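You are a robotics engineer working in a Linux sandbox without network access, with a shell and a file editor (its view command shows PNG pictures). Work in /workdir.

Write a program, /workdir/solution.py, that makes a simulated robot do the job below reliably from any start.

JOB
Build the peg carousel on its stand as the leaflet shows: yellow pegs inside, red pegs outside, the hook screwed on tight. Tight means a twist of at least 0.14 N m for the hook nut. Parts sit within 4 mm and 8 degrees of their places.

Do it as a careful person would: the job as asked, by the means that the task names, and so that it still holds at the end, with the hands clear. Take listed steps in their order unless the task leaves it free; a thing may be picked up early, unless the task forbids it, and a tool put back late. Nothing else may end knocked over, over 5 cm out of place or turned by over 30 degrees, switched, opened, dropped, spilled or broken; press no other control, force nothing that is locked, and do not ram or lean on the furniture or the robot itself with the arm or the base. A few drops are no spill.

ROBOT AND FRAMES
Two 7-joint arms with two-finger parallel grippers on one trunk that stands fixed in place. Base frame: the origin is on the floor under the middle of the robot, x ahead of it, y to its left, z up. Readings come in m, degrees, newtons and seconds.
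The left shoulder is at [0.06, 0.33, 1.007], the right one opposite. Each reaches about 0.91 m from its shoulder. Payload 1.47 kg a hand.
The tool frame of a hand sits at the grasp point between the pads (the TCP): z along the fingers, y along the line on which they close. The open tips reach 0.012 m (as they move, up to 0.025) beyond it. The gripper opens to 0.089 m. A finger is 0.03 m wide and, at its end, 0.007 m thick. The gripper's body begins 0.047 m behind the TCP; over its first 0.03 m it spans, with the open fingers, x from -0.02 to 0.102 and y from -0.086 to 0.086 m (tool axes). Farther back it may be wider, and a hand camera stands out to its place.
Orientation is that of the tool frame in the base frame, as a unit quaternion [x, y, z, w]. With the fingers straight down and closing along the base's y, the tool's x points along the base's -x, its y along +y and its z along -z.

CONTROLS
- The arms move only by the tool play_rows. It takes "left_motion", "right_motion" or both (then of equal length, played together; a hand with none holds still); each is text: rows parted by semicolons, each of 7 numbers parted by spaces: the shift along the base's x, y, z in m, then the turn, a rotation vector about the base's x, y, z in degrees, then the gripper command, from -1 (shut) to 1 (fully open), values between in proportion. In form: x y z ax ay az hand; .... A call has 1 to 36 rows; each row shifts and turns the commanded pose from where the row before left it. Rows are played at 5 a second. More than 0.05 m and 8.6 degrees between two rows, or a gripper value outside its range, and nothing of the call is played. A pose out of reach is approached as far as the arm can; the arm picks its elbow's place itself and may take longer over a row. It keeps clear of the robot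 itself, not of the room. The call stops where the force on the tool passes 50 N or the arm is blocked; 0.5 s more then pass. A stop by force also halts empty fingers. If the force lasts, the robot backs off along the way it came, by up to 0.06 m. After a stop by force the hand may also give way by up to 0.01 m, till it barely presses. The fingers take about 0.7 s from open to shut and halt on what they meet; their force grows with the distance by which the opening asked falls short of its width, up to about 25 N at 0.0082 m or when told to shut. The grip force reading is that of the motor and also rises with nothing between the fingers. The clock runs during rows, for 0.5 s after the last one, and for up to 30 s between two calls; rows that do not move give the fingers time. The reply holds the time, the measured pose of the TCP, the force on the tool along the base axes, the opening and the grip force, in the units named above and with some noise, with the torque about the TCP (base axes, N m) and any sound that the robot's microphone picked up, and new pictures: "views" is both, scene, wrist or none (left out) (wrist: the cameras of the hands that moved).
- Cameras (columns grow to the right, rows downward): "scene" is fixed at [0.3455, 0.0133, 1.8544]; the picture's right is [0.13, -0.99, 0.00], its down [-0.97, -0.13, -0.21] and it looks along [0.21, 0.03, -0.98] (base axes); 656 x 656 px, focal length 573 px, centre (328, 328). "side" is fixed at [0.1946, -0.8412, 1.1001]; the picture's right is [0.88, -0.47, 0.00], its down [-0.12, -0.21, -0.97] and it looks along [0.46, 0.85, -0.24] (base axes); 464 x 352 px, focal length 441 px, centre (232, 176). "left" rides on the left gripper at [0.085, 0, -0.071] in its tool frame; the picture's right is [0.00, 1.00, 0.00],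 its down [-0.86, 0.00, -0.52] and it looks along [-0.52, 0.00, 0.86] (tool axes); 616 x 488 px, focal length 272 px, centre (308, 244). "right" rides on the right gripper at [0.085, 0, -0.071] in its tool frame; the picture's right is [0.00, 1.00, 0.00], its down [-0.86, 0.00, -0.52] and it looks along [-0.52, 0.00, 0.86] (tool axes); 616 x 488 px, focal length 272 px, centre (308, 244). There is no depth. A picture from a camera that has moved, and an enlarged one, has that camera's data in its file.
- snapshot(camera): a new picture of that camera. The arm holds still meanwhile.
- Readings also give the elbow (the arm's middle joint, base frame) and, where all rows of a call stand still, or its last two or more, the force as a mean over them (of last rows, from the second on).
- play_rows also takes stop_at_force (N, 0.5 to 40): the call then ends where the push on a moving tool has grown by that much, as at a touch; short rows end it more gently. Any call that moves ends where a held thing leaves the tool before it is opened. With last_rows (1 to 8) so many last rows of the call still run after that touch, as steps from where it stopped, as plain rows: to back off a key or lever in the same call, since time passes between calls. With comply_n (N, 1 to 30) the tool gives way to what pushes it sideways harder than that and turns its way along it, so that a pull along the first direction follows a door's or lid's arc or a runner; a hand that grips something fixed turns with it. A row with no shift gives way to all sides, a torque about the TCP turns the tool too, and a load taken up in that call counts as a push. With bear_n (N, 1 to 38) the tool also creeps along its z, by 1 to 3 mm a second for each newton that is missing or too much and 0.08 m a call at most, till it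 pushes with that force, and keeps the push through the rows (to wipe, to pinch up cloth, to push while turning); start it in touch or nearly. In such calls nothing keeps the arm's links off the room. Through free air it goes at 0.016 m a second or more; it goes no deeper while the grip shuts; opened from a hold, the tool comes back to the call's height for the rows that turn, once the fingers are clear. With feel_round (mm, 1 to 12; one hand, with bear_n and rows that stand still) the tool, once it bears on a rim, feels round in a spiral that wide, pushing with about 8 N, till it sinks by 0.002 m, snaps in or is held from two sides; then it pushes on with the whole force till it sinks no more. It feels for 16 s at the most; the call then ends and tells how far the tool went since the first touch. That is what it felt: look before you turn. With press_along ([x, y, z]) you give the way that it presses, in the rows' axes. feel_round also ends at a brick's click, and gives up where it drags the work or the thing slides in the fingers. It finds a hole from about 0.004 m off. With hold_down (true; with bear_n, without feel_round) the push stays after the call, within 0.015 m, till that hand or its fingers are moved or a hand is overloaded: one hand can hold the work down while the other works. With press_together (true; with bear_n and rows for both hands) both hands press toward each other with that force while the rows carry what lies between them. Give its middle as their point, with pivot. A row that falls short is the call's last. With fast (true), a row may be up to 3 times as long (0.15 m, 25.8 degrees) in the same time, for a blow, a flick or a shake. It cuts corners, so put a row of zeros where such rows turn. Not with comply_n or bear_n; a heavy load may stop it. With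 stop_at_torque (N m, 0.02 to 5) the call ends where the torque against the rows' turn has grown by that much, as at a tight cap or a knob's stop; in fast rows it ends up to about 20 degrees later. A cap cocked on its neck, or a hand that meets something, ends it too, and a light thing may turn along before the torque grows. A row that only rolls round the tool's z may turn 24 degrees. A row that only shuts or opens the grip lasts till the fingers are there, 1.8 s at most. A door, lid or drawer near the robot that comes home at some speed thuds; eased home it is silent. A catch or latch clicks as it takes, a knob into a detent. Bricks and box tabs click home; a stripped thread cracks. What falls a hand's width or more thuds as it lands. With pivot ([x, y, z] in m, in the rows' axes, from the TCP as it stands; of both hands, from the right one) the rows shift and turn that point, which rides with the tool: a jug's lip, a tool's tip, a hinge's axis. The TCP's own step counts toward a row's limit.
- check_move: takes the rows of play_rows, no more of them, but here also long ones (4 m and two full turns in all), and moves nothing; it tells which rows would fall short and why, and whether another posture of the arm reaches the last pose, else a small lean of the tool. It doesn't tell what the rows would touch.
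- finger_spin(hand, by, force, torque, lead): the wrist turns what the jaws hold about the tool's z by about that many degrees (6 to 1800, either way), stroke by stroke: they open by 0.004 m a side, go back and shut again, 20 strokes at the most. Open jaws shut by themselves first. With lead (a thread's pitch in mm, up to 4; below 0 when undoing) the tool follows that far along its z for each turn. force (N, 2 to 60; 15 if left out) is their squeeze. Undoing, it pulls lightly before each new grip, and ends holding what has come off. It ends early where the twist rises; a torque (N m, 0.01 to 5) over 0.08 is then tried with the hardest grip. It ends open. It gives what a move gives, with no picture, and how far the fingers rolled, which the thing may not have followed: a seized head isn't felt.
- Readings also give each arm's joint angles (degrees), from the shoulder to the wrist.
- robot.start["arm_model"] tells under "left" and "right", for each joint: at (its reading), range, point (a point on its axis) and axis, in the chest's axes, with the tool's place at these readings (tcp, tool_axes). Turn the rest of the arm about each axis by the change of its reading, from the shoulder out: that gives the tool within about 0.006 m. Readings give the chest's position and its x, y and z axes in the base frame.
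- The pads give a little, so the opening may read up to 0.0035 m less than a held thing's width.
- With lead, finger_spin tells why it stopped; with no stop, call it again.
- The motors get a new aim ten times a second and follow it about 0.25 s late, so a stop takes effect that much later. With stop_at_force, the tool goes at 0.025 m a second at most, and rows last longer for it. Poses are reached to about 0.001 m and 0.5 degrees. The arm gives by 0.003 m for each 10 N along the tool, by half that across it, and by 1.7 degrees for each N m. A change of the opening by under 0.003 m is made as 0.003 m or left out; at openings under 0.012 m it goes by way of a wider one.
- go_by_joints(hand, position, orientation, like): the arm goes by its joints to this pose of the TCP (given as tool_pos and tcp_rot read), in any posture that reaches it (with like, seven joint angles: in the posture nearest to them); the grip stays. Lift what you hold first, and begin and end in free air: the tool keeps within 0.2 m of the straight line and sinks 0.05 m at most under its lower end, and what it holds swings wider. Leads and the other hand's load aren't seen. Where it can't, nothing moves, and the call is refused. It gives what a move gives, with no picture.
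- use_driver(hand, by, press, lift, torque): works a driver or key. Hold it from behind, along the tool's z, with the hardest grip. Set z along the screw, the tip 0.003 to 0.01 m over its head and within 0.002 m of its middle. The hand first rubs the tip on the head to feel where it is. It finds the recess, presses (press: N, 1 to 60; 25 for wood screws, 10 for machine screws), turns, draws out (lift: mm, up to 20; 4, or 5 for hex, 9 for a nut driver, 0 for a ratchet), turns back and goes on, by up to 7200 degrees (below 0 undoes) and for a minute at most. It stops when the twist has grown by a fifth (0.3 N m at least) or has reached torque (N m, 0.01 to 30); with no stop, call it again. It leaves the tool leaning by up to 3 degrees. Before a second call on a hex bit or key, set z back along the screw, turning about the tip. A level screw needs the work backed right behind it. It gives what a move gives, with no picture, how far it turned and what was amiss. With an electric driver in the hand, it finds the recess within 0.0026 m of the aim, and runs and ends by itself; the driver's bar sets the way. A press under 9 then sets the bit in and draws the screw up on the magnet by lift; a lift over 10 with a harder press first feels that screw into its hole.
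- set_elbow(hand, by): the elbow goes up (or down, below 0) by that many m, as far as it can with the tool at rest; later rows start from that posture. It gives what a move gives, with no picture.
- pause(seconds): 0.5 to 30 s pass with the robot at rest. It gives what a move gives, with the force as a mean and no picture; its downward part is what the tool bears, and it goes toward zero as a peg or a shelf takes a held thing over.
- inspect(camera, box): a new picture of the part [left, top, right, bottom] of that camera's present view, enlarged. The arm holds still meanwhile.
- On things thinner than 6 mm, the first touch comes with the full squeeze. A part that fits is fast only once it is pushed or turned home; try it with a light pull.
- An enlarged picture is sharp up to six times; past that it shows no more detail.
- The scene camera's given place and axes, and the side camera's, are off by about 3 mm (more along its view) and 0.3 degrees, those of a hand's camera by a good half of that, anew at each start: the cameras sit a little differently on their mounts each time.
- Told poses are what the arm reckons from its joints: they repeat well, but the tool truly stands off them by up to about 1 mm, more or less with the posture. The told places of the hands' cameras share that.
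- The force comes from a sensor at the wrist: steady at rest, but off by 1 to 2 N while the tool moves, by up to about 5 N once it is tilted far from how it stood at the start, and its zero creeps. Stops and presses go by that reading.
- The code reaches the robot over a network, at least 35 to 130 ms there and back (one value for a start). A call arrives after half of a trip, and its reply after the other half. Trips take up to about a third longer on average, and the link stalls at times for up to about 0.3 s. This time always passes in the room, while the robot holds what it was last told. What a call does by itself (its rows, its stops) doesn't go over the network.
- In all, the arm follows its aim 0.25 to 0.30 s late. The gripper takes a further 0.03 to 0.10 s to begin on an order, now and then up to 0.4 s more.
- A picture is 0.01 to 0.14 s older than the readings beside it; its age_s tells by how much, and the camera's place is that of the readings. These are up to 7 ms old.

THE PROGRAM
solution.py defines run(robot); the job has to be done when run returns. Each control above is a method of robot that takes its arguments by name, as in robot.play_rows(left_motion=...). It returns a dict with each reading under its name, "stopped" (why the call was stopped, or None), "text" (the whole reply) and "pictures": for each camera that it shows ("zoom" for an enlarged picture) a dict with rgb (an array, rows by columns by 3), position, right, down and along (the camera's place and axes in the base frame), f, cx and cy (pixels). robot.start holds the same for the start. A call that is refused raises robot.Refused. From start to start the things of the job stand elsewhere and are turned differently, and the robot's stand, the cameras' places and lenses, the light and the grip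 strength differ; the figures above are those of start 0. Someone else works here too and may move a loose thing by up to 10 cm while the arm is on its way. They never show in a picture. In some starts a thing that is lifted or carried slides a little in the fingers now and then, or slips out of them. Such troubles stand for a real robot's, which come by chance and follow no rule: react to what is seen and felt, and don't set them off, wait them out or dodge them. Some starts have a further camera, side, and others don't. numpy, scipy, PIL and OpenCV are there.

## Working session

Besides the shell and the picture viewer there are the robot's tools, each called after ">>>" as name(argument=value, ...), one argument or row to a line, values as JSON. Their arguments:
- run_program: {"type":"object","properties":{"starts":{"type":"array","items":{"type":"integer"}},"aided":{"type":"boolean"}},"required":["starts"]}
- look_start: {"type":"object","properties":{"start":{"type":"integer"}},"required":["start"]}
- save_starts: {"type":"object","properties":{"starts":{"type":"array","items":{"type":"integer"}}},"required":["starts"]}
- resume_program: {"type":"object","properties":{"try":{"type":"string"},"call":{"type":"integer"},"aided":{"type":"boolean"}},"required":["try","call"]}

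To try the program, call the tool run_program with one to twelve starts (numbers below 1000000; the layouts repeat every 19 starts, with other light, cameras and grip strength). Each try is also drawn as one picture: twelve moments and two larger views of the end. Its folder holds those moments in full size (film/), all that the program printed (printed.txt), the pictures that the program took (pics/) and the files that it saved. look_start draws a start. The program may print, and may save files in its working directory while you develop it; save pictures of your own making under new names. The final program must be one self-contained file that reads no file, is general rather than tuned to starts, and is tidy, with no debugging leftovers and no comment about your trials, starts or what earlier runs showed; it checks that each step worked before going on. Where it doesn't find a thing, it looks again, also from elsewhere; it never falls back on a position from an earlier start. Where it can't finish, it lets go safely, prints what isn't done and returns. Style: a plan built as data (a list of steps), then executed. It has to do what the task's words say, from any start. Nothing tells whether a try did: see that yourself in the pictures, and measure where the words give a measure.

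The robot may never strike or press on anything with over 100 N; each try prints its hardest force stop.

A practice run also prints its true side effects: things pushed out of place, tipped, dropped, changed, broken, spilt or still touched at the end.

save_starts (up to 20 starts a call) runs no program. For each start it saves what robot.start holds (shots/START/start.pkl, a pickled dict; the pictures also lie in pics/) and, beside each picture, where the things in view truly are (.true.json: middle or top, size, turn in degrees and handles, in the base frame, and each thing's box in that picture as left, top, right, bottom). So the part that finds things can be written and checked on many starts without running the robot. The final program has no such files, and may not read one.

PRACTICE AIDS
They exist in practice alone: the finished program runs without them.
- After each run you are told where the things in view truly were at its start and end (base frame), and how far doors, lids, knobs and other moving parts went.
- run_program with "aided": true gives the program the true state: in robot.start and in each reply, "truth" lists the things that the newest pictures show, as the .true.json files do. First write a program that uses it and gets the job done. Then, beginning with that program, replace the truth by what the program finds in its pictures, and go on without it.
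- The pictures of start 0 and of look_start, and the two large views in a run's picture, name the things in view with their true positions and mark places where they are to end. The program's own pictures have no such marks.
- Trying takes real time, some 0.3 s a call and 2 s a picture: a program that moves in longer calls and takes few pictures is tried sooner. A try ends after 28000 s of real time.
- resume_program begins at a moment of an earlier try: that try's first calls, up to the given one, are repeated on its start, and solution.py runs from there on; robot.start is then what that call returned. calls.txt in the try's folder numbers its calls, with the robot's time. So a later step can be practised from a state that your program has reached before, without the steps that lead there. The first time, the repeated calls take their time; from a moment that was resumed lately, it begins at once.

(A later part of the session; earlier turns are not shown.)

```bash
cd /workdir && cat src/64_survey.py src/66_planner.py
```

```text
# ---------------------------------------------------------------- finding the loose parts

CELL = 2 * MM
SPACE = np.array([(-0.225, -0.525, -0.008), (0.33, 0.525, 0.125)])
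TRIAL_TURNS = np.array([turn(yaw) @ R for yaw in (0, 30, 60) for R in Rotation.create_group("O").as_matrix()])


class Chart:
    """One view's masks for one kind: pixels of its colour, those not yet explained, and those that are background."""

    def __init__(self, view, kind, bench):
        def mask(*names):
            return cv2.dilate(np.any([view.colour(name) > 127 for name in names], axis=0).astype(np.uint8), disc)

        size = 2 * int(1.0 * MM * view.f / (view.eye[2] - bench.mat[2, 3])) + 1
        disc = cv2.getStructuringElement(cv2.MORPH_ELLIPSE, (size, size))
        self.view, self.coloured = view, mask(kind.colour)
        self.fresh = self.coloured.copy()
        if kind.colour == "white":
            pixels = np.indices(view.size[::-1] // 4)[::-1].transpose(1, 2, 0) * 4 + 2.0
            table = bench.over_table(view.at_height(pixels, bench.mat[2, 3] - MAT_THICK)).astype(np.uint8)
            self.coloured = cv2.morphologyEx(self.coloured, cv2.MORPH_OPEN, np.ones((size + 2, size + 2)))
            self.fresh = self.coloured & cv2.resize(table, self.coloured.shape[::-1], interpolation=cv2.INTER_NEAREST)
            self.background = cv2.erode((view.colour("bench") > 127).astype(np.uint8), disc) & ~mask("white")
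        else:
            self.background = 1 - mask("blue", "yellow", "red", "glare")

    def tells(self, mask, points, known):
        """Which points this view shows, sharply enough, on the pixels of the mask."""
        pixels, depth = self.view.project(points)
        column, row = np.clip(pixels, 0, self.view.size - 1).astype(int).T
        hit = (mask[row, column] > 0) & (depth < 2 * MM * self.view.f)
        hit[hit] = self.view.shows(points[hit], known)
        return hit


def carve(charts, bench, known):
    """The points over the table that two views have in the colour and none shows as background."""
    origin = bench.mat @ pose(None, SPACE[0])
    nx, ny, nz = ((SPACE[1] - SPACE[0]) / CELL).astype(int)
    votes = np.zeros((nz, nx, ny), np.uint8)
    for chart in charts:
        view = chart.view
        lens = np.array([[view.f, 0, view.centre[0] - 0.5], [0, view.f, view.centre[1] - 0.5], [0, 0, 1]])
        x, y, z, at = (lens @ (inverse(view.pose) @ origin)[:3]).T
        for level in range(nz if chart.fresh.any() else 0):
            warp = np.column_stack([y * CELL, x * CELL, at + z * CELL * level])
            votes[level] += cv2.warpPerspective(chart.coloured, warp, (ny, nx), flags=cv2.INTER_NEAREST | cv2.WARP_INVERSE_MAP)
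    points = carry(origin, np.argwhere(votes >= 2)[:, [1, 2, 0]] * CELL)
    points = points[(points[:, 2] > bench.ground(points)) & ~bench.by_leaflet(points)]
    for chart in charts:
        points = points[~chart.tells(chart.background, points, known)]
    return outside(points, known, 0)


def unexplained(points, charts, known):
    """The points that two views show on coloured pixels which no known thing accounts for."""
    return points[sum(chart.tells(chart.fresh, points, known).astype(int) for chart in charts) >= 2]


def outside(points, bodies, by):
    """The points that are farther than this from all the bodies."""
    for shape, T in bodies:
        local = within(T, points)
        near = np.linalg.norm(local - shape.middle, axis=1) < shape.radius + by
        near[near] = shape.distance(local[near]) < by
        points = points[~near]
    return points


def lumps(points, least):
    """The connected groups of at least so many points, the largest first."""
    if len(points) < least:
        return []
    cells = tuple(((points - points.min(0)) / (2 * CELL)).astype(int).T)
    filled = np.zeros(np.max(cells, axis=1) + 1, bool)
    filled[cells] = True
    labels = ndimage.label(filled, np.ones((3, 3, 3)))[0][cells]
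    sizes = np.bincount(labels)
    return [points[labels == label] for label in np.argsort(-sizes) if sizes[label] >= least]


def guesses(kind, lump, solid, bench, count):
    """Distinct poses, at a lump of the carved solid, at which the kind's shape lies best within that solid."""
    shape = kind.shape
    low, high = lump.min(0) - shape.radius, lump.max(0) + shape.radius
    empty = np.ones(((high - low) / CELL).astype(int) + 2, bool)
    empty[tuple(np.round((solid[((solid > low) & (solid < high)).all(1)] - low) / CELL).astype(int).T)] = False
    away = ndimage.gaussian_filter(ndimage.distance_transform_edt(empty, CELL), 0.6)
    chart = np.stack([away, *np.gradient(away, CELL)], -1).astype(np.float32)
    model = thinned(shape.cloud, shape.radius / 7)
    centre = model.mean(0)
    seeds = [lump[np.linalg.norm(lump - lump.mean(0), axis=1).argmin()]]
    while len(seeds) < 12:
        distance = cKDTree(seeds).query(lump)[0]
        if distance.max() < 0.6 * shape.radius:
            break
        seeds.append(lump[distance.argmax()])
    R, at = np.tile(TRIAL_TURNS, (len(seeds), 1, 1)), np.repeat(seeds, len(TRIAL_TURNS), axis=0)
    damping = len(model) * 0.02 * np.diag([1, 1, 1] + [0.2 * shape.radius ** 2] * 3)
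    for step in range(24):
        arms = (model - centre) @ R.transpose(0, 2, 1)
        index = ((arms + (at - low)[:, None]) / CELL + 0.5).astype(int).transpose(2, 0, 1)
        values = chart.reshape(-1, 4)[np.ravel_multi_index(index, away.shape, mode="clip")]
        cost = np.minimum(values[..., 0], 4 * MM).mean(1)
        slope = np.concatenate([values[..., 1:], np.cross(arms, values[..., 1:])], -1)
        weighted = (slope / np.hypot(1, values[..., :1] / (4 * MM))).transpose(0, 2, 1)
        move = -np.linalg.solve(weighted @ slope + damping, weighted @ values[..., :1])[..., 0]
        R, at = Rotation.from_rotvec(move[:, 3:]).as_matrix() @ R, at + move[:, :3]
        if step in (7, 15, 23):
            best = np.argsort(cost)[:max(100, len(cost) // 2)]
            R, at, cost = R[best], at[best], cost[best]
    probes = shape.middle + np.diag(np.ptp(shape.corners, axis=0)) / 2
    cost[cKDTree(lump).query(at)[0] > 0.25 * shape.radius] = np.inf
    chosen, twins = [], HALF_TURNS[:1 + (shape is PEG)]
    for T in (pose(r, a - r @ centre) for r, a, c in zip(R, at, cost) if c < min(cost.min() + 0.8 * MM, 2.5 * MM)):
        corners = carry(T, shape.corners)
        alike = (abs(carry(T @ twin, probes) - carry(other, probes)).max() < 4 * MM for other in chosen for twin in twins)
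        if len(chosen) < count and (corners[:, 2] > bench.ground(corners) - 6 * MM).all() and not any(alike):
            chosen.append(T)
    return chosen


def best_fit(kind, poses, views, known):
    """The best fit of the kind's shape from several first guesses, if there is any."""
    rough = [fit(kind.shape, kind.colour, T, views, known, (4, 3, 2, 1, 0), stride=3) for T in poses]
    rough.sort(key=lambda f: -f.merit)
    fine = [fit(kind.shape, kind.colour, f.pose, views, known, (2, 1, 0, 0)) for f in rough[:2]]
    return max(fine, key=lambda f: f.merit, default=None)


def overlap(part, bodies):
    """Whether a good share of the part would lie inside the bodies."""
    points = carry(part.pose, part.kind.shape.cloud)
    return len(outside(points, bodies, 0.5 * MM)) < 0.7 * len(points)


def find_parts(kind, views, bench, known):
    """The parts of a kind that the views show besides the known bodies, the surest first."""
    charts, known, found = [Chart(view, kind, bench) for view in views], list(known), []
    for chart, body in itertools.product(charts, known):
        if body[0] not in (RACKS, MAT):
            chart.view.paint(chart.fresh, body, 0, 2 * MM)
    solid = carve(charts, bench, known)
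    waiting = [solid]
    while waiting:
        lump, *others = lumps(unexplained(waiting.pop(), charts, known), 100) or [None]
        waiting += others[::-1]
        best = lump is not None and best_fit(kind, guesses(kind, lump, solid, bench, 8), views, known)
        part = best and Part(kind, best.pose, best.score)
        if part and part.score > 0.35 and not overlap(part, known):
            found.append(part)
            known.append(part.body)
            for chart in charts:
                chart.view.paint(chart.fresh, part.body, 0, 2 * MM)
            solid, rest = outside(solid, [part.body], 1 * MM), outside(lump, [part.body], 2 * MM)
            waiting += [rest] if len(rest) < len(lump) - 50 else []
    return sorted(found, key=lambda part: -part.score)


# ---------------------------------------------------------------- planning a part's way

@dataclass(eq=False)
class Hold:
    """A hand on a part at a station: the fingers come or go along back, opened to so many mm."""
    station: object
    grip: Grip
    opening: int
    back: np.ndarray
    cost: float

    @property
    def hand(self):
        return self.station.hand


class Station:
    """The ways in which one hand can hold a part where it lies or is to go; target is that part or seat."""

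    def __init__(self, hand, target, at, clutter, extra=0.0):
        self.hand, self.target, self.pose, self.clutter = hand, target, at, clutter
        self.grips, self.holds = target.kind.grips, {}
        self.tools = at @ np.linalg.inv([grip.pose for grip in self.grips])
        leans = np.degrees(np.arccos(-self.tools[:, 2, 2].clip(-1, 1)))
        self.rough = np.where(leans < 70, extra + (leans / 40) ** 2 + [grip.cost for grip in self.grips], np.inf)
        if isinstance(target, Seat):
            self.rough += [seating_cost(target.kind, grip) for grip in self.grips]
        possible = np.isfinite(self.rough)
        joints, awkward = hand.chain.solve(self.tools[possible])
        self.rough[possible] += awkward
        if isinstance(target, Seat) and target.kind is HOOKS:
            self.rough[possible] += ramp(joints[:, 6], 25 - ROLL, 85 - ROLL) * 3

    @cached_property
    def with_part(self):
        return self.clutter.plus((self.target.kind.shape, self.pose))

    def hold(self, index):
        """The hold with this grip, or None if the fingers have no room."""
        if index not in self.holds:
            self.holds[index] = self.find_hold(self.grips[index], self.tools[index], self.rough[index])
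        return self.holds[index]

    def find_hold(self, grip, tool, cost):
        shut = gripper_shape(grip.width)
        headroom = self.clutter.headroom(shut, tool)
        if headroom < 1.2 * MM or self.clutter.spacing(shut, tool, 2 * MM) < 1.2 * MM:
            return None
        widest = self.with_part.spacing(gripper_shape(grip.width + 14), tool, 7 * MM)
        opening = grip.width + int(np.clip(7.5 + widest / MM, 4, 14))
        shape = gripper_shape(opening)
        upward = unit(UP - tool[:3, 1] * tool[2, 1])
        ways = [(min(self.with_part.spacing(shape, shifted(tool, back * d), 7 * MM) for d in (0, 0.012, 0.027, 0.05, HOVER)), back)
                for back in (upward, -tool[:3, 2])[:1 + (upward @ tool[:3, 2] > -0.99)]]
        room, back = max(ways, key=lambda option: option[0] + option[1][2] * MM)
        room = min(room, *(self.clutter.spacing(shut, raised(tool, d), 7 * MM) for d in (0.015, 0.04, HOVER)))
        if isinstance(self.target, Seat):
            hovers = [shifted(tool, back * 0.02), raised(tool, self.target.kind.entry + 0.008)]
        else:
            hovers = [shifted(tool, back * HOVER), raised(tool, 0.05)]
        if room < 1.0 * MM or not self.hand.reaches(hovers, 4).all():
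            return None
        cost += 4 * ramp(room, 6 * MM, 0) ** 2 + 0.5 * ramp(headroom, 3 * MM, 1 * MM)
        return Hold(self, grip, opening, back, cost)

    def ranked(self):
        return np.argsort(self.rough)[:np.isfinite(self.rough).sum()]


def seating_cost(kind, grip):
    """What speaks against pushing a part into its seat with this grip."""
    (x, _, z), axis, flip, pitch = grip.family
    if kind is HOOKS:
        return 0 if z > 50 and pitch == 0 and grip.offset == (0, 18) else np.inf
    if kind is ARMS:
        return x / 30 + (flip < 0) if axis == Y else np.inf
    return 0 if z > 0 else np.inf


def best_holds(stations, count):
    """The best holds at these stations, one of each family at the most."""
    options = sorted(((s.rough[k], n, k) for n, s in enumerate(stations) for k in s.ranked()))
    best = {}
    for rough, number, index in options:
        station = stations[number]
        family = number, station.grips[index].family
        if family in best and best[family].cost <= rough:
            continue
        if len(best) >= count and sorted(hold.cost for hold in best.values())[count - 1] <= rough:
            break
        hold = station.hold(index)
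        if hold and (family not in best or hold.cost < best[family].cost):
            best[family] = hold
    return sorted(best.values(), key=lambda hold: hold.cost)[:count]


@dataclass(eq=False)
class Pass:
    """A part goes, at this pose, to the taker's grip."""
    pose: np.ndarray
    taker: Hand
    grip: Grip
    cost: float


@dataclass(eq=False)
class Transfer:
    pick: Hold
    place: Hold
    passes: tuple = ()

    @property
    def cost(self):
        return self.pick.cost + self.place.cost + sum(step.cost for step in self.passes)


def direct_transfer(picks, places):
    """The best way with one grip from any of the picks to any of the places."""
    pairs = [(pick, place) for pick in picks for place in places if pick.hand is place.hand]
    rough = np.array([pick.rough + place.rough for pick, place in pairs])
    best = None
    for flat in np.argsort(rough, axis=None)[:np.isfinite(rough).sum()]:
        pair, index = divmod(flat, rough.shape[1])
        if best and best.cost <= rough[pair, index]:
            break
        first = pairs[pair][0].hold(index)
        last = first and pairs[pair][1].hold(index)
        if last and (not best or first.cost + last.cost < best.cost):
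            best = Transfer(first, last)
    return best


PASS_PLAY = 12


@lru_cache(None)
def passing_room(shape, given, taken):
    """The least room between two grippers, and between them and the part, while it changes hands."""
    if given.pose[2, :3] @ taken.pose[2, :3] > 0.3:
        return 0.0
    room = 0.01
    for still, moving in ((given, taken), (taken, given)):
        other = carry(moving.pose @ inverse(still.pose), gripper_shape(still.width).cloud)
        other = other[np.linalg.norm(other, axis=1) < 0.25]
        opened = gripper_shape(moving.width + PASS_PLAY)
        for back in (0, 0.02, 0.045, HOVER):
            room = min(room, opened.distance(other + UP * back).min(),
                       2 * opened.distance(carry(moving.pose, shape.cloud) + UP * back).min())
            if room < 4 * MM:
                return room
    return room


def meeting(kind, giver, given, taker, taken, clutter, spots):
    """The best pass between two hands with these grips, if there is one."""
    room = passing_room(kind.shape, given, taken)
    if room < 4 * MM:
        return None
    a, b = given.pose[2, :3], taken.pose[2, :3]
    across = unit(a - b) * side_of(taker.name)
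    down = unit(a + b + 1e-3 * (given.pose[0, :3] - across * (across @ given.pose[0, :3])))
    frame = np.column_stack([np.cross(down, across), across, -down])
    turns = [turn(yaw, 0, roll) @ turn(0, pitch) @ frame.T for yaw, roll, pitch in
             itertools.product((0, -25, 25), (0, -20, 20), (0, -20, -45, 20))]
    poses = np.array([pose(R, spot - R @ kind.shape.middle) for R in turns for spot in spots])
    cost, postures = 0, []
    for hand, grip in ((giver, given), (taker, taken)):
        tools = poses @ inverse(grip.pose)
        joints, awkward = hand.chain.solve(tools)
        cost = cost + awkward + hand.chain.solve(tools @ pose(None, -UP * HOVER), margin=8)[1] + ramp(tools[:, 2, 2], -0.5, 0.3)
        postures.append((hand, grip, tools, joints))
    cost = cost / 2 + 4 * (poses[:, 2, 3] - poses[:, 2, 3].min())
    for k in np.argsort(cost)[:min(12, np.isfinite(cost).sum())]:
        shapes = [(gripper_shape(grip.width + PASS_PLAY), tools[k]) for _, grip, tools, _ in postures]
        left, right = (hand.chain.bodies(joints[k])[2:] for hand, _, _, joints in postures)
        if (all(clutter.gap(*body) >= 0.015 for body in shapes + [(kind.shape, poses[k])])
                and all(Clutter(left, clutter.ground).spacing(*limb, 0.02) >= 0.02 for limb in right)):
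            return Pass(poses[k], taker, taken, 3 + cost[k] + 2 * ramp(room, 10 * MM, 4 * MM))
    return None


def passed_transfer(picks, places, clutter, spots):
    """The best way from any of the picks to any of the places by one pass between the hands, or else by two."""
    kind = picks[0].target.kind
    firsts, lasts = ([hold for name in HANDS for hold in best_holds([s for s in stations if s.hand.name == name], 24)]
                     for stations in (picks, places))
    pairs, best = sorted(itertools.product(firsts, lasts), key=lambda pair: pair[0].cost + pair[1].cost), None
    meet = lru_cache(None)(lambda *holds: meeting(kind, *holds, clutter, spots))
    for first, last in pairs:
        if best and best.cost <= first.cost + last.cost + 3.5:
            break
        step = first.hand is not last.hand and meet(first.hand, first.grip, last.hand, last.grip)
        if step and (not best or first.cost + last.cost + step.cost < best.cost):
            best = Transfer(first, last, (step,))
    between = {grip.family: grip for grip in sorted(kind.grips, key=lambda grip: -grip.cost) if grip.family[3] % 45 == 0}
    between = sorted(between.values(), key=lambda grip: grip.cost)
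    for first, last in [pair for pair in pairs if pair[0].hand is pair[1].hand][:20]:
        hand, other = first.hand, first.hand.other
        for grip in between:
            if best and best.cost <= first.cost + last.cost + grip.cost + 8:
                break
            there = passing_room(kind.shape, grip, last.grip) >= 4 * MM and meet(hand, first.grip, other, grip)
            back = there and meet(other, grip, hand, last.grip)
            if back and (not best or first.cost + last.cost + there.cost + back.cost < best.cost):
                best = Transfer(first, last, (there, back))
                break
    return best
```

```bash
cd /workdir && cat src/70_site.py
```

```text
# ---------------------------------------------------------------- what is where

SURE = 0.6
LOOSE_LAYER = 0.065


class Site:
    """The robot at the bench, with what it knows of the loose parts and of the carousel so far."""

    def __init__(self, robot):
        self.rig = Rig(robot)
        self.hands = list(self.rig.hands.values())
        self.bench, self.loose, self.missed, self.surveys = None, [], [], 0
        self.hub = Seat(HUBS, None, np.eye(4))
        self.arm_seats = arms = [Seat(ARMS, self.hub, pose(turn(a), turn(a)[:, 0] * 0.022)) for a in range(0, 360, 60)]
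        self.groups = {"every other slot": arms[::2], "the slots between": arms[1::2],
                       "the stud": [Seat(HOOKS, self.hub, pose(None, (0, 0, 0.012)))],
                       "the inner holes": [Seat(YELLOW_PEGS, arm, pose(None, (0.054, 0, 0.012))) for arm in arms],
                       "the outer holes": [Seat(RED_PEGS, arm, pose(None, (0.100, 0, 0.012))) for arm in arms]}
        self.seats = [seat for group in self.groups.values() for seat in group]

    @property
    def parts(self):
        return self.loose + [seat.part for seat in self.seats if seat.part]

    def others(self, *parts):
        """All known bodies but these parts."""
        left_out = [part.kind.shape for part in parts if part.kind is HUBS]
        return [body for body in self.bench.bodies if body[0] not in left_out] + [p.body for p in self.parts if p not in parts]

    def clutter(self, *without):
        return Clutter(self.others(*without), self.bench.ground)

    def airspace(self, hand):
        """What a travelling hand keeps clear of: also the other hand and any part that is not where it was."""
        load = [hand.other.load.body] if hand.other.load else []
        return Clutter(self.others() + hand.other.bodies + load, lambda points: self.bench.ground(points) + LOOSE_LAYER)

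    def go(self, hand, goal, opening=None):
        """Travels to the goal; where no straight way suits the arm, by way of its rest."""
        if hand.route(goal, self.airspace(hand)) is None:
            self.retire(hand)
            above = raised(goal, max(0, self.bench.mat[2, 3] + 0.27 - goal[2, 3]))
            if hand.route(goal, self.airspace(hand)) is None and np.isfinite(hand.chain.solve(above[None], 3)[1][0]):
                hand.swing(above)
        hand.travel(goal, self.airspace(hand), opening)

    def retire(self, hand):
        """Takes a hand to its rest, where it hides nothing and is in nobody's way."""
        if np.linalg.norm(hand.tool[:3, 3] - hand.rest[:3, 3]) < 0.01:
            return
        if self.bench and hand.route(hand.rest, self.airspace(hand)):
            hand.travel(hand.rest, self.airspace(hand))
        elif self.bench:
            hand.move(raised(hand.tool, max(0.0, self.bench.mat[2, 3] + 0.27 - hand.tool[2, 3])))
        if abs(hand.reading("joint angles") - hand.chain.solve(hand.rest[None])[0][0]).max() > 25 and not hand.swing(hand.rest):
            hand.move(pose(hand.tool[:3, :3], blend(hand.tool, hand.rest, 0.5)[:3, 3]))
            hand.swing(hand.rest)

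    def watch(self, hand, target, azimuth, elevation, distance):
        """Brings the hand's camera to look at the target; tells whether it could."""
        self.retire(hand.other)
        goal = hand.vantage(target, way(side_of(hand.name) * azimuth, elevation), distance, self.airspace(hand))
        if goal is not None:
            self.go(hand, goal)
        return goal is not None

    def find_bench(self):
        """Finds the hub and the mat, and on them and on the finger pads how the cameras sit."""
        for hand in self.hands:
            self.retire(hand)
        for camera in (self.rig.scene, self.rig.scene, *(hand.camera for hand in self.hands)):
            view = camera.take(camera.whole().centre, 1)
            hub, likeness = spot((hub_face, (0.045, 0.045)), "light", view, (0.62, 0, 0.82), (0.25, 0.35), range(0, 60, 6))
            if likeness > 0.55:
                break
        else:
            raise Setback("the hub is not in sight")
        bare = (lambda p: (MAT.distance(p - UP * MM) < 0) & (RACKS.distance(p + UP * MM) > 0), (0.19, 0.47))
        mat = spot(bare, "mat", view, hub[:3, 3] - UP * HUB_HEIGHT, (0.1, 0.1), np.arange(-6, 7, 1.5))[0]
        self.bench = Bench(hub, mat)
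        wide, close = [view], self.rig.scene.look(carry(hub, HUB.corners))
        for hand, (azimuth, elevation, distance) in itertools.product(self.hands, ((170, 62, 0.33), (110, 55, 0.19))):
            if self.watch(hand, hub[:3, 3], azimuth, elevation, distance):
                wide.append(hand.camera.take(hand.camera.whole().centre, 1))
                close += hand.camera.look(carry(hub, HUB.corners), 0.004)
        for view in wide[::-1]:
            view.balance(self.bench.grid(range(-150, 151, 20), range(-420, 421, 20)))
        level = stiffness(0.03, (0.03, 0.03, 10))
        for reaches, doubt in (((10, 7, 5, 3, 2, 1, 0, 0), 5 * MM), ((2, 1, 0, 0), None)):
            marks = [pad_mark(view) for view in wide if view.mount is not self.rig.scene.mount]
            hub_fit = fit(HUB, "light", hub, close, reaches=reaches, prior=level, doubt=doubt)
            mat = pose(mat[:3, :3], (*mat[:2, 3], hub_fit.pose[2, 3] - HUB_HEIGHT))
            mat_fit = fit(MAT, "mat", mat, wide, reaches=reaches, prior=level, stride=2, doubt=doubt)
            calibrate([hub_fit, mat_fit], marks)
            hub, mat = hub_fit.pose, mat_fit.pose
        if hub_fit.score < SURE:
            raise Setback("the hub does not look as it should")
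        self.bench = Bench(pose(turn(heading(hub[:, 0])), hub[:3, 3]),
                           pose(turn(heading(mat[:, 0])), (*mat[:2, 3], hub[2, 3] - HUB_HEIGHT)))
        self.hub.part = Part(HUBS, self.bench.hub)

    def refit(self, part, views, reaches=(2, 1, 0, 0), **options):
        """Measures a known part anew; tells whether the views bear it out."""
        found = fit(part.kind.shape, part.kind.colour, part.pose, views, self.others(part), reaches, **options)
        part.score = found.score
        if found.score > 0.4:
            part.pose = found.pose
        return found.score > 0.4

    def turn_carousel(self, degrees):
        """Notes that the carousel has turned within its play on the stand."""
        axis = pose(None, self.bench.hub[:3, 3])
        for seat in (self.hub, *self.seats):
            if seat.part:
                seat.part.pose = axis @ pose(turn(degrees)) @ inverse(axis) @ seat.part.pose

    def sight_arms(self, views, loads=(), rise=MM):
        """Follows the carousel's turn and measures its arms anew; returns the fits that the views bear out."""
        arms, hub = [seat.part for seat in self.arm_seats if seat.part], self.hub.part.pose
        if len(arms) > 2 and rise <= MM:
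            yaws = heading(hub[:, 0]) + np.arange(-12, 12.1, 1)
            found, likeness = spot((spokes, (0.14, 0.14)), "blue", views[0], hub[:3, 3] + UP * 0.009, (0.004, 0.004), yaws)
            log("   spokes", likeness, heading(found[:3, 0] @ hub[:3, :3]), found[:3, 3] - hub[:3, 3])
            self.turn_carousel(heading(found[:3, 0] @ hub[:3, :3]) * (likeness > 0.2))
        fits = {arm: fit(ARM, "blue", arm.pose, views, self.others(arm) + list(loads), (4, 3, 2, 1, 0, 0, 0),
                         stiffness((MM, MM, rise), (0.5, 1, 1.5)), doubt=0.1 * MM) for arm in arms}
        log("   arms", [(round(f.score, 2), f.expected) for f in fits.values()])
        return {arm: found for arm, found in fits.items() if found.score > 0.5 and found.expected > 50}

    def lacking(self, kind):
        return kind.count - sum(part.kind is kind for part in self.parts)

    def look_around(self, point):
        """Pictures of the table about a point, from three sides."""
        hand = self.rig.hands["left" if point[1] > 0 else "right"]
        ring = carry(pose(None, point), box(range(-240, 241, 30), range(-270, 271, 30), (0, 60)) * MM)
        ring = ring[self.bench.over_table(ring) & ~self.bench.by_leaflet(ring)]
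        views = []
        for azimuth, elevation in ((100, 50), (175, 62), (-100, 50)):
            if self.watch(hand, point, azimuth + 25 * ((self.surveys + 1) % 3 - 1), elevation, 0.36):
                views += hand.camera.look(ring, tiles=2)
        return views

    def survey(self):
        """Checks the known loose parts from above, and looks around until all the others are found."""
        for hand in self.hands:
            self.retire(hand)
        above = self.rig.scene.look(self.bench.grid(range(-207, 231, 40), range(-510, 511, 40), (-9, 60)), tiles=3)
        steady = stiffness(0.5 * MM, 0.5)
        for part in list(self.loose):
            seen = fit(part.kind.shape, part.kind.colour, part.pose, above, self.others(part), (2, 1, 0, 0), steady)
            if seen.expected > 15 and seen.score < 0.45:
                self.lose(part)
        halves, ends = list(self.bench.grid([0], (270, -270))), list(self.bench.grid((-90, 90), (100, -100)))
        missed = [np.r_[point[:2].clip(halves[1][:2] - 0.13, halves[0][:2] + 0.13), halves[0][2]] for point in self.missed]
        views = list(above)
        for points in (missed[:2], halves, None, ends[:2], ends[2:]):
            doubtful = [part for part in self.loose if part.score < SURE]
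            if not doubtful and not any(map(self.lacking, KINDS)):
                break
            points = [part.middle for part in doubtful[:2]] if points is None else points
            views += [view for point in points for view in self.look_around(point)]
            if points:
                self.search(views)
        self.missed, self.surveys = [], self.surveys + 1

    def search(self, views):
        self.loose = [part for part in self.loose if part.score >= SURE]
        found = []
        for kind in filter(self.lacking, KINDS):
            found += find_parts(kind, views, self.bench, self.others())[:self.lacking(kind)]
            self.loose += [part for part in found if part.kind is kind]
        for part in found:
            self.refit(part, views)

    def lose(self, part):
        """Forgets where a part is, but not where to look for it first."""
        self.missed.append(part.middle)
        self.loose = [other for other in self.loose if other is not part]


def pad_mark(view):
    """Where the open finger pads are, and where a hand camera's view has them."""
    tool, blockers, view.blockers = view.told @ inverse(HAND_CAMERA), view.blockers, ()
    seen = fit(PADS, "black", tool, [view], reaches=(4, 3, 2, 1, 0, 0), prior=stiffness(0.005, 0.05), doubt=1e-5)
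    view.blockers = blockers
    return view, tool[:3, 3], seen.pose[:3, 3]
```

```bash
cd /workdir && cat src/80_job.py; cat dev/x7.py dev/sub.py dev/diag.sh dev/common.py dev/fits.py dev/t_plan.py
```

```text
# ---------------------------------------------------------------- handling the parts

PITCH, TWIST, RING_PLAY, STROKE_END = 1.5 * MM, 0.25, 62, 110


class Job(Site):
    """Picks, passes and sets in the parts."""

    def pick_stations(self, parts, clutter=None):
        stations = []
        for part in parts:
            around = clutter or self.clutter(part)
            if all(around.spacing(part.kind.shape, raised(part.pose, d), MM) > -1.5 * MM for d in (0.012, 0.025, 0.045)):
                stations += [Station(hand, part, part.pose, around) for hand in self.hands]
        return stations

    def seat_stations(self, seat):
        clutter = self.clutter()
        return [Station(hand, seat, raised(seat.pose @ twin, seat.kind.slack), clutter)
                for hand in self.hands for twin in seat.kind.twins]

    def parking_stations(self, part, hands):
        """Stations on bare stretches of the mat, for the part turned about the vertical only."""
        future = [(seat.kind.shape, seat.pose) for seat in self.seats if not seat.part]
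        taken = np.vstack([carry(T, shape.cloud)[:, :2] for shape, T in self.others(part) + future if shape is not MAT])
        spots = self.bench.grid(range(-120, 101, 20), range(-400, 401, 20))
        spots = spots[np.linalg.norm(spots[:, :2] - self.bench.hub[:2, 3], axis=1) > 0.175 + part.kind.shape.radius / 2]
        extent = np.linalg.norm((part.corners - part.middle)[:, :2], axis=1).max()
        free = np.minimum(cKDTree(taken).query(spots[:, :2])[0] - extent, 0.035)
        cost = 60 * (0.035 - free) + 2 * np.linalg.norm(spots - part.middle, axis=1) + 3 * ramp(spots[:, 0], 0.6, 0.9)
        clutter, stations = self.clutter(part), []
        for k in np.argsort(cost)[:12:3]:
            for hand, yaw in itertools.product(hands, range(0, 360, 45)):
                R = turn(yaw) @ part.pose[:3, :3]
                at = pose(R, spots[k] - R @ part.kind.shape.middle)
                at = raised(at, spots[k, 2] + MM - carry(at, part.kind.shape.corners)[:, 2].min())
                if clutter.spacing(part.kind.shape, at, 4 * MM) >= 4 * MM:
                    stations.append(Station(hand, part, at, clutter, cost[k]))
        return stations

    def plan(self, seats):
        """The best transfer of a loose part into one of these seats; hard seats get the first choice."""
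        picks = self.pick_stations([part for part in self.loose if part.kind is seats[0].kind])
        places = [self.seat_stations(seat) for seat in seats]
        direct = [transfer for stations in places if picks and (transfer := direct_transfer(picks, stations))]
        best = max((t for t in direct if t.cost < 7), key=lambda t: t.cost, default=None)
        if best or not picks:
            return best
        spots = self.bench.grid([-90], (-110, 0, 110), (170, 220))
        passed = passed_transfer(picks, sum(places, []), self.airspace_ground(self.clutter()), spots)
        return min(direct + [passed] * bool(passed), key=lambda t: t.cost, default=None)

    def airspace_ground(self, clutter):
        return Clutter(clutter.bodies, lambda points: self.bench.ground(points) + LOOSE_LAYER)

    def close_in(self, hand, part, grip, back, prior):
        """From the hover: measures the part, goes down on it and shuts the fingers."""
        before = part.pose
        if not self.refit(part, hand.camera.look(part.corners, 0.006), (4, 3, 2, 1, 0, 0, 0), prior=prior, doubt=0.1 * MM):
            raise Setback(f"the {part.kind.name} is not where it was")
        if part.score < 0.5 or np.linalg.norm(part.middle - carry(before, part.kind.shape.middle)) > 0.008:
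            raise Setback(f"the {part.kind.name} does not lie as it did")
        tool = part.pose @ inverse(grip.pose)
        hand.move(shifted(tool, back * 0.05), shifted(tool, back * 0.016), step=0.012)
        hand.play([shifted(tool, back * d) for d in (0.011, 0.006, 0.002, 0)], stop_at_force=7)
        if np.linalg.norm(hand.tool[:3, 3] - tool[:3, 3]) > 3 * MM:
            raise Setback(f"the fingers were stopped short of the {part.kind.name}")
        hand.seize(part, grip)

    def pick(self, hold):
        hand, part = hold.hand, hold.station.target
        self.retire(hand.other)
        self.go(hand, shifted(part.pose @ inverse(hold.grip.pose), hold.back * HOVER), hold.opening * MM)
        try:
            self.close_in(hand, part, hold.grip, hold.back, stiffness((2 * MM, 2 * MM, 0.8 * MM), (1, 1, 3)))
        except Setback:
            self.lose(part)
            raise
        self.loose.remove(part)
        hand.withdraw(UP)
        return hand

    def measure_load(self, hand, views):
        """Finds how the part now sits between the pads; returns how far its corners have moved."""
        part, before = hand.load, hand.load.corners
        slope = np.linalg.inv(twist_map(hand.tool @ pose(None, UP * 0.018), part.pose[:3, 3]))
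        found = []
        for shift, degrees, reaches in ((3 * MM, 5, (3, 2, 1, 0, 0, 0)), (10 * MM, 25, (10, 8, 6, 5, 4, 3, 2, 1, 0, 0, 0))):
            prior = slope.T @ stiffness((shift, 0.4 * MM, shift), (0.8, degrees, 0.8)) @ slope
            found.append(fit(part.kind.shape, part.kind.colour, part.pose, views, self.others(), reaches, prior, doubt=0.1 * MM))
            if found[-1].score > 0.75:
                break
        best = max(found, key=lambda f: f.score)
        part.score = best.score
        if best.score < 0.45:
            raise Setback(f"the {part.kind.name} cannot be made out in the fingers")
        part.pose, hand.grip = best.pose, inverse(hand.tool) @ best.pose
        return np.linalg.norm(part.corners - before, axis=1).max()

    def hand_over(self, giver, step):
        taker, part = step.taker, giver.load
        self.go(giver, step.pose @ inverse(giver.grip))
        if self.measure_load(giver, giver.camera.look(part.corners)) > 4 * MM:
            giver.move(step.pose @ inverse(giver.grip))
        tool = part.pose @ inverse(step.grip.pose)
        self.go(taker, tool @ pose(None, -UP * HOVER), (step.grip.width + PASS_PLAY) * MM)
        self.close_in(taker, part, step.grip, -tool[:3, 2], stiffness(1.2 * MM, 1))
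        giver.release(round(giver.reading("opening") / MM) + PASS_PLAY)
        giver.move(giver.tool @ pose(None, -UP * HOVER), step=0.012)
        self.retire(giver)
        return taker

    def let_go(self, hand, hold):
        hand.release(hold.opening)
        hand.withdraw(hold.back)

    def sight_host(self, hand, host, views):
        """The host's pose as the hand's camera has it; where the load hides it, the hand steps aside to look."""
        start, prior = hand.tool, stiffness(1.0 * MM, (0.5, 1, 2) if host.kind is ARMS else (0.2, 0.2, 0.5))
        for aside in ((0, 0), (-0.04, 0), (0, 0.04), (0, -0.04), (-0.03, 0.03), (-0.03, -0.03)):
            if any(aside):
                look = raised(shifted(start, start[:3, :2] @ aside * (1, 1, 0)), 0.005)
                if hand.room(self.clutter(), look).min() < 0.005 or not hand.reaches([look])[0]:
                    continue
                hand.move(raised(start, 0.005), look)
                views = hand.camera.look(carry(host.pose, host.kind.shape.edges[0]), 0.005)
            seen = fit(host.kind.shape, host.kind.colour, host.pose, views, self.others(host) + [hand.load.body],
                       (3, 2, 1, 0, 0, 0), prior, doubt=0.1 * MM)
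            if seen.score > 0.5 and seen.expected > 35:
                return seen.pose
        raise Setback(f"the {host.kind.name} is not where it was")

    def line_up(self, hand, seat, twin, height):
        """Holds the part so high over its seat, as the hand's camera has both; returns the seat's pose."""
        part, host = hand.load, seat.host.part
        for _ in range(3):
            views = hand.camera.look(np.vstack([part.corners, carry(host.pose, host.kind.shape.edges[0])]), 0.005)
            moved = self.measure_load(hand, views)
            goal = self.sight_host(hand, host, views) @ seat.offset @ twin
            if self.clutter().spacing(hand.shape, raised(goal, seat.kind.slack) @ inverse(hand.grip), MM) < -MM:
                raise Setback(f"the {part.kind.name} has turned too far in the fingers")
            hand.move(raised(goal, height) @ inverse(hand.grip))
            if moved < 5 * MM:
                return goal
        raise Setback(f"the {part.kind.name} does not stay put in the fingers")

    def lower(self, hand, goal, down_to=-0.5 * MM, step=1.5 * MM):
        """Lowers the held part toward a pose until it touches; returns the height that is left."""
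        height = (hand.load.pose - goal)[2, 3]
        steps = np.linspace(height, down_to, 2 + int(abs(height - down_to) / step))[1:]
        hand.play([raised(goal, z) @ inverse(hand.grip) for z in steps], stop_at_force=3.5)
        return (hand.load.pose - goal)[2, 3]

    def insert(self, hand, seat, goal):
        """Lowers the part into its seat; if it does not go in, takes it up again. Tells whether it went in."""
        start = hand.tool
        if self.lower(hand, goal, step=2 * MM) < seat.kind.slack + 1.5 * MM:
            hand.load.pose = goal
            return True
        hand.move(start)
        return False

    def start_thread(self, hand, seat, goal):
        """Turns the hook onto the stud and tries it with a light pull; tells whether it holds."""
        hook, start = hand.load, hand.tool
        touch = raised(goal, self.lower(hand, goal, 5 * MM, step=1.2 * MM))
        angles = np.arange(0, ROLL - hand.reading("joint angles")[6], 7.5)
        path = [touch @ pose(turn(-angle)) @ inverse(hand.grip) for angle in angles]
        hand.play(path[:np.append(hand.reaches(path, 0), False).argmin()], bear_n=3, stop_at_torque=0.15)
        if self.comes_along(hand):
            return True
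        hand.move(raised(hand.tool, (start - hand.tool)[2, 3]))
        self.go(hand, start)
        return False

    def comes_along(self, hand):
        """Whether the carousel rises with the hook when that is lifted a little; if so, it is set back."""
        around = carry(self.hub.part.pose, box((-90, 90), (-90, 90), [12]) * MM)
        low, before = hand.tool, self.sight_arms(hand.camera.look(around), [hand.load.body])
        for arm, found in before.items():
            arm.pose = found.pose
        for _ in range(4):
            if (hand.tool - low)[2, 3] < 3 * MM:
                hand.play([raised(hand.tool, d * MM) for d in (1, 2, 3)])
        lift, after = (hand.tool - low)[2, 3], self.sight_arms(hand.camera.look(around), [hand.load.body], 5 * MM)
        rises = [(after[arm].pose - arm.pose)[2, 3] for arm in before if arm in after]
        log("   rises", np.round(rises, 4), lift)
        if rises and np.median(rises) < lift / 2:
            return False
        self.lower(hand, low @ hand.grip, -MM, step=1.2 * MM)
        return True

    def tighten(self):
        """Screws the hook down by its ring, half a turn at a time, until it takes the full twist."""
        seat = self.groups["the stud"][0]
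        hook, nominal = seat.part, next(grip for grip in HOOKS.grips if seating_cost(HOOKS, grip) == 0)
        above = pose(facing(0), hook.pose[:3, 3] + UP * inverse(nominal.pose)[2, 3])
        hand = min(self.hands, key=lambda hand: hand.chain.solve(above[None], 0)[1][0])
        base = hand.chain.solve(above[None], 0)[0][0, 6]

        def at(roll):
            return pose(facing(base - roll), hook.pose[:3, 3] + UP * inverse(nominal.pose)[2, 3])

        def ring_roll(least):
            return (base - heading(hook.pose[:, 0]) - least) % 180 + least

        self.retire(hand.other)
        self.go(hand, hand.drawn_in(raised(at(ring_roll(-ROLL)), 0.03)), RING_PLAY * MM)
        self.check(seat, hand.camera.look(hook.corners))
        hook.pose = pose(turn(heading(hook.pose[:, 0])), hook.pose[:3, 3])
        roll = ring_roll(hand.reading("joint angles")[6] - 90)
        hand.move(hand.drawn_in(raised(at(roll), 0.02)), at(roll), step=0.012, stop_at_force=8)
        for _ in range(20):
            zero = hand.reading("torque")[2]
            hand.play([], 0.0)
            if not 5 * MM < hand.reading("opening") < 11 * MM:
                raise Setback("the fingers have missed the hook's ring")
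            tight = self.stroke(hand, at, roll, zero)
            turned = (base - heading(hand.tool[:, 0]) - roll + 20) % 360 - 20
            log("   stroke", round(roll), round(turned), hand.reading("contact_force"), hand.reading("torque"))
            hook.pose = raised(hook.pose, -PITCH * turned / 360) @ pose(turn(-turned))
            hand.release(RING_PLAY)
            if tight:
                break
            roll += turned - 180
            hand.play([at(angle) for angle in np.linspace(roll + 180, roll, 10)] + [at(roll)])
        hand.withdraw(UP)
        self.check(seat, hand.camera.look(hook.corners))
        log("   hook", tw(seat.pose, hook.pose))
        if not tight or (hook.pose - seat.pose)[2, 3] > 4 * MM:
            raise Setback("the hook does not come down tight")

    def stroke(self, hand, at, roll, zero):
        """Turns the gripped hook from this roll of the wrist as far as it goes; tells whether it came tight."""
        first, last = roll, STROKE_END

        def threaded(angle):
            return raised(at(angle), -PITCH * (angle - first) / 360)

        while roll < last - 10:
            angles = np.linspace(roll, last, 2 + int((last - roll) / 7.6))[1:]
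            if not hand.play([threaded(angle) for angle in angles], stop_at_torque=0.1):
                return False
            roll += (heading(at(roll)[:, 0]) - heading(hand.tool[:, 0]) + 20) % 360 - 20
            for _ in range(10):
                roll += 1
                hand.play([hand.tool @ pose(turn(1))])
                log("   twist", hand.reading("torque")[2] - zero)
                if hand.reading("torque")[2] - zero > TWIST:
                    return True
        return False

    def set_in(self, hand, hold):
        seat, part = hold.station.target, hand.load
        twin = inverse(seat.pose) @ raised(hold.station.pose, -seat.kind.slack)
        height = seat.kind.entry + 0.007
        self.go(hand, raised(seat.pose @ twin, height + 0.002) @ inverse(hand.grip))
        for _ in range(3):
            goal = self.line_up(hand, seat, twin, height)
            if (self.start_thread if seat.kind is HOOKS else self.insert)(hand, seat, goal):
                break
        else:
            raise Setback(f"the {part.kind.name} does not go into its place")
        seat.part = part
        self.let_go(hand, hold)
        self.check(seat, hand.camera.look(part.corners))

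    def check(self, seat, views):
        part = seat.part
        if not self.refit(part, views, (4, 3, 2, 1, 0, 0, 0), prior=stiffness(1 * MM, 2), doubt=0.5 * MM):
            seat.part = None
            self.lose(part)
            raise Setback(f"the {part.kind.name} is not in its place")

    def set_down(self, hand, hold):
        part = hand.load
        self.go(hand, raised(hold.station.pose, 0.03) @ inverse(hand.grip))
        self.measure_load(hand, hand.camera.look(part.corners))
        self.lower(hand, hold.station.pose, -1.5 * MM, step=3 * MM)
        self.let_go(hand, hold)
        self.loose.append(part)
        if not self.refit(part, hand.camera.look(part.corners), (4, 3, 2, 1, 0, 0, 0), prior=stiffness(2 * MM, 3)):
            self.lose(part)

    def park(self, part):
        """Moves a loose part out of the way; tells whether there was a way to."""
        picks = self.pick_stations([part])
        transfer = picks and direct_transfer(picks, self.parking_stations(part, self.hands))
        if transfer:
            self.set_down(self.pick(transfer.pick), transfer.place)
        return bool(transfer)

    def shadowed(self, part):
        """Whether the finished carousel would keep the hands from the part."""
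        if np.linalg.norm((part.middle - self.bench.hub[:3, 3])[:2]) > 0.25:
            return False
        finished = self.bench.clutter([(seat.kind.shape, seat.pose) for seat in self.seats])
        with_it, without = (best_holds(self.pick_stations([part], clutter), 1) for clutter in (finished, self.bench.clutter()))
        return bool(without) and (not with_it or with_it[0].cost > without[0].cost + 1.0)

    def make_room(self):
        waiting = [part for part in self.loose if self.shadowed(part)]
        for part in waiting * 2:
            if self.shadowed(part):
                self.park(part)

    def fill(self, group):
        while seats := [seat for seat in self.groups[group] if not seat.part]:
            transfer = self.plan(seats)
            if not transfer:
                raise Setback(f"no {seats[0].kind.name} can be brought to {group}")
            hand = self.pick(transfer.pick)
            for step in transfer.passes:
                hand = self.hand_over(hand, step)
            self.set_in(hand, transfer.place)
def run(robot):
    j=Job(robot);hand=j.rig.hands['right']
    seat=j.groups['the stud'][0]
    hold=best_holds([s for s in j.seat_stations(seat) if s.hand is hand],20)
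    hold=[h for h in hold if degrees_between(h.grip.pose,hand.grip)<20][0];log(show(hold))
    j.set_in(hand,hold)
    j.tighten()
import glob,atexit,sys
_pending={}
def sub(f,a,b):
    """replace a by b in whichever src file holds it; nothing is written unless done() is reached"""
    fs=[x for x in (glob.glob('/workdir/src/*.py') if '/' not in f else [f])]
    hits=[x for x in fs if a in _pending.get(x,open(x).read())]
    if len(hits)>1: hits=[x for x in hits if '/src/'+f in x]
    assert len(hits)==1,('FILES',hits,a[:80])
    s=_pending.get(hits[0],open(hits[0]).read()); assert s.count(a)==1,('COUNT',s.count(a),a[:80]); _pending[hits[0]]=s.replace(a,b)
def done():
    for f,s in _pending.items(): open(f,'w').write(s)
    print('edited',[f.split('/')[-1] for f in _pending]);_pending.clear()
#!/bin/bash
# diag.sh run [tail]
cat /workdir/runs/$1*/diag.txt | grep -v '^  File\|^    ' | sed 's/np.float64//g; s/array//g; s/stopped in row/row/; s/the force on the tool changed by as much as was asked.*/force/' | cut -c1-210 | tail -${2:-1000}
import sys,glob,json,pickle,os,time
for _f in sorted(glob.glob('/workdir/src/*.py')): exec(compile(open(_f).read(),_f,'exec'))
sys.path.insert(0,'/workdir/dev')
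from mont import montage
np.set_printoptions(precision=4,suppress=True,linewidth=170)
def picture(f):
    j=json.load(open(f[:-4]+'.json'));j['rgb']=cv2.imread(f)[...,::-1].copy();return j
def draw(view,items,sc=1,im=None):
    im=cv2.resize(view.rgb[...,::-1].astype('u1'),None,fx=sc,fy=sc,interpolation=cv2.INTER_CUBIC) if im is None else im
    for shape,T,*rest in items:
        w,n,o=visible_edges(shape,T,view,rest[0] if rest else (),1)
        for p,k in zip(view.project(w)[0],o): cv2.circle(im,tuple(((p*sc-.5)*16).astype(int)),12,(0,255,0) if k else (255,0,255),-1,cv2.LINE_AA,4)
    return im
def ypr(T): return np.round(Rotation.from_matrix(T[:3,:3]).as_euler('ZYX',degrees=True),2)
def readlog(d):
    L=[];f=open(d+'/log.pk','rb')
    while True:
        try: L.append(pickle.load(f))
        except EOFError: return L
class Fake:
    class Refused(Exception): pass
    def __init__(s,start): s.start=start
def decode(p): return dict(p,rgb=cv2.imdecode(p['rgb'],1))
def load_views(d,lo=0,hi=10**9):
    L=readlog(d);rig=Rig(Fake(L[0][3]));V=[]
    for n,name,k,rep,t in L[1:]:
        if n>hi: break
        rig.readings.update(rep)
        if name=='inspect' and n>=lo:
            cam=rig.scene if k['camera']=='scene' else rig.hands[k['camera']].camera
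            v=View(decode(rep['pictures']['zoom']),cam.mount,rig.blockers(cam.name));v.cam=cam.name;v.n=n;v.zoom=v.f/cam.first['f'];V.append(v)
    return rig,V
_h=open('/workdir/dev/hook.py').read()
exec(_h[_h.index('def tw('):_h.index('def save(')]+_h[_h.index('def restore('):_h.index('def _wrap(')])
def job_at(run,n):
    d=glob.glob('/workdir/runs/'+run+'*')[0];L=readlog(d);j=Job(Fake(L[0][3]))
    for m,name,k,rep,t in L[1:]:
        if m<=n: j.rig.readings.update(rep)
    c=max(int(os.path.basename(f)[:-3]) for f in glob.glob(d+'/ck/*') if int(os.path.basename(f)[:-3])<=n)
    restore(j,pickle.load(open(d+'/ck/%d.pk'%c,'rb')));return j
import sys,glob,cv2
sys.path.insert(0,'/workdir/dev')
from mont import montage
d=glob.glob('/workdir/runs/'+sys.argv[1]+'*')[0];pat=sys.argv[2];lo,hi=(int(a) for a in (sys.argv[3:5] or (0,99999)))
F=[f for f in sorted(glob.glob(d+'/fits/*%s*'%(pat if pat!='all' else ''))) if lo<=int(f.split('/')[-1][:4])<=hi][-12:]
cv2.imwrite('/workdir/dev/m1.png',montage([cv2.imread(f) for f in F],3));print(len(F))
exec(open('/workdir/dev/common.py').read())
KK={k.name:k for k in KINDS}
def show(h): return '%s %s ax%s f%d p%d op%d lean%.0f c%.1f'%(h.hand.name[0],np.round(h.grip.family[0]).astype(int).tolist(),np.argmax(np.abs(h.grip.family[1])),h.grip.family[2],h.grip.family[3],h.opening-h.grip.width,lean(-(h.station.pose@inverse(h.grip.pose))[:3,2]),h.cost)
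def job_of(d):
    H,M,P=pickle.load(open(d+'/parts.pk','rb'))
    j=Job(Fake(readlog(d)[0][3]));j.bench=Bench(H,M);j.hub.part=Part(HUBS,H);j.loose=[Part(KK[n],T) for n,T in P];return j
def dry(j):
    t=time.time()
    for p in [p for p in j.loose if j.shadowed(p)]:
        picks=j.pick_stations([p]);tr=picks and direct_transfer(picks,j.parking_stations(p,j.hands))
        print('park',p.kind.name,((p.middle-j.bench.hub[:3,3])*1e3).round(),tr and (show(tr.pick),show(tr.place),within(j.bench.mat,tr.place.station.pose[:3,3]).round(3)),'%.1fs'%(time.time()-t));t=time.time()
        if tr: p.pose=tr.place.station.pose
    for g,S in j.groups.items():
        while seats:=[s for s in S if not s.part]:
            tr=j.plan(seats)
            if not tr: print('NO PLAN',g,len(seats));break
            p=tr.pick.station.target;s=tr.place.station.target
            print(p.kind.name[:3],'%4.0f'%heading((s.pose-j.bench.hub)[:3,3]),show(tr.pick),'|',show(tr.place),['%.1f'%q.cost for q in tr.passes],'%.1fs'%(time.time()-t));t=time.time()
            j.loose.remove(p);s.part=p;p.pose=s.pose
if __name__=='__main__':
  for d in sys.argv[1:]: print(d);dry(job_of(d))
```

```bash
cd /workdir && git add -A src dev/*.py dev/*.sh >/dev/null 2>&1; git -c user.name=x -c user.email=x@x commit -qm "arms and hook" ; ls runs/023_start0 runs/023_start0/film runs/023_start0/ck; dev/diag.sh 023 30; ls runs; ls shots | head -40
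```

```text
runs/023_start0:
calls.txt
ck
diag.txt
film
film.png
fits
log.pk
pics
printed.txt
solution.py

runs/023_start0/ck:
233.pk
282.pk

runs/023_start0/film:
00_407s.png
01_429s.png
02_429s.png
03_457s.png
04_482s.png
05_482s.png
06_509s.png
07_509s.png
08_536s.png
09_567s.png
10_567s.png
11_577s.png
[219 413] r [0, 0, 57] ax1 f-1 p0 op14 lean0 c0.6
[221 427]    in hand 0.84 [-1.4 -0.4 -0.4  0.1 -1.4  0.1]
[224 430]    lined up 0.83 [-0.6  1.4 -0.4  0.   0.   0. ] left [-0.6  0.4 17.3  0.2 -0.2 -0. ]
[225 433]    stop: row 11 (right hand): force
[225 433]    lowered, left 10.4 [-0.2  0.3  0.3] [-0.06 -0.07 -0.01]
[227 441]    spokes 0.6579346 -2.9999999999999996 [ 0.    -0.002  0.009]
[227 441]    arms [(0.96, 196), (0.0, 0), (0.96, 186), (0.97, 167), (0.82, 136), (0.96, 219)]
[230 444]    arms [(0.95, 197), (0.0, 0), (0.92, 194), (0.97, 161), (0.75, 136), (0.95, 217)]
[230 444]    rises [0.0051 0.005  0.0043 0.0059 0.005 ] 0.005699999999999927
[231 446]    lowered, left -0.0 [-0.2 -0.8  1.3] [ 0.    0.03 -0.02]
[234 450]    refit hook 0.91 125 [-0.3 -0.1  0.2  0.4  0.7  0. ]
[234 450] CK 233 set in
[234 450] tighten
[236 457]    refit hook 0.94 145 [-0.3 -0.3 -0.2 -0.3 -1.2 -0.1]
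[239 466]    stroke -60 170 [-0.4  1.5  0.1] [0.11 0.05 0.  ]
[243 476]    stroke -70 180 [-1.   3.2  0.4] [0.13 0.04 0.02]
[247 487]    stroke -70 180 [-0.2  2.7  0. ] [ 0.14  0.15 -0.01]
[251 498]    stroke -70 181 [-0.5  2.5  0.1] [0.13 0.03 0.02]
[255 509]    stroke -70 180 [-0.5  2.9  0.4] [0.22 0.06 0.03]
[259 520]    stroke -70 180 [-0.4  2.9  2.4] [0.17 0.06 0.01]
[263 531]    stroke -70 180 [-0.1  2.3  2.5] [0.04 0.04 0.  ]
[267 542]    stroke -70 180 [ 0.   2.9 -0.2] [ 0.23 -0.06  0.02]
[271 552]    stroke -69 180 [-2.3  2.   0.4] [0.12 0.24 0.03]
[275 563]    stroke -70 180 [-1.1  2.6  0.2] [0.19 0.05 0.03]
[279 573]    stop: row 21 (right hand): the torque grew by the amount asked; the commanded pose is now the measured one
[280 574]    twist 0.3
[280 574]    stroke -70 143 [0.  0.7 0.2] [-0.08 -0.01  0.29]
[283 577]    refit hook 0.95 126 [-0.3 -0.5  1.4 -0.4 -0.6  1.8]
[283 577]    hook [ -0.1  -1.1   1.6   0.3  -0.8 110.3]
[283 577] CK 282 tighten
002_start0
003_start0
004_start0
005_start0
006_start0
007_start0
008_start14
008_start16
008_start17
008_start2
008_start6
008_start7
009_start0
010_start0
011_start0
013_start0
014_start0
015_start0
016_start0
017_start0
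018_start0
019_start0
020_start0
021_start0
023_start0
0
1
10
11
12
13
14
15
16
17
18
2
3
4
5
6
7
8
9bash: git: command not found
```

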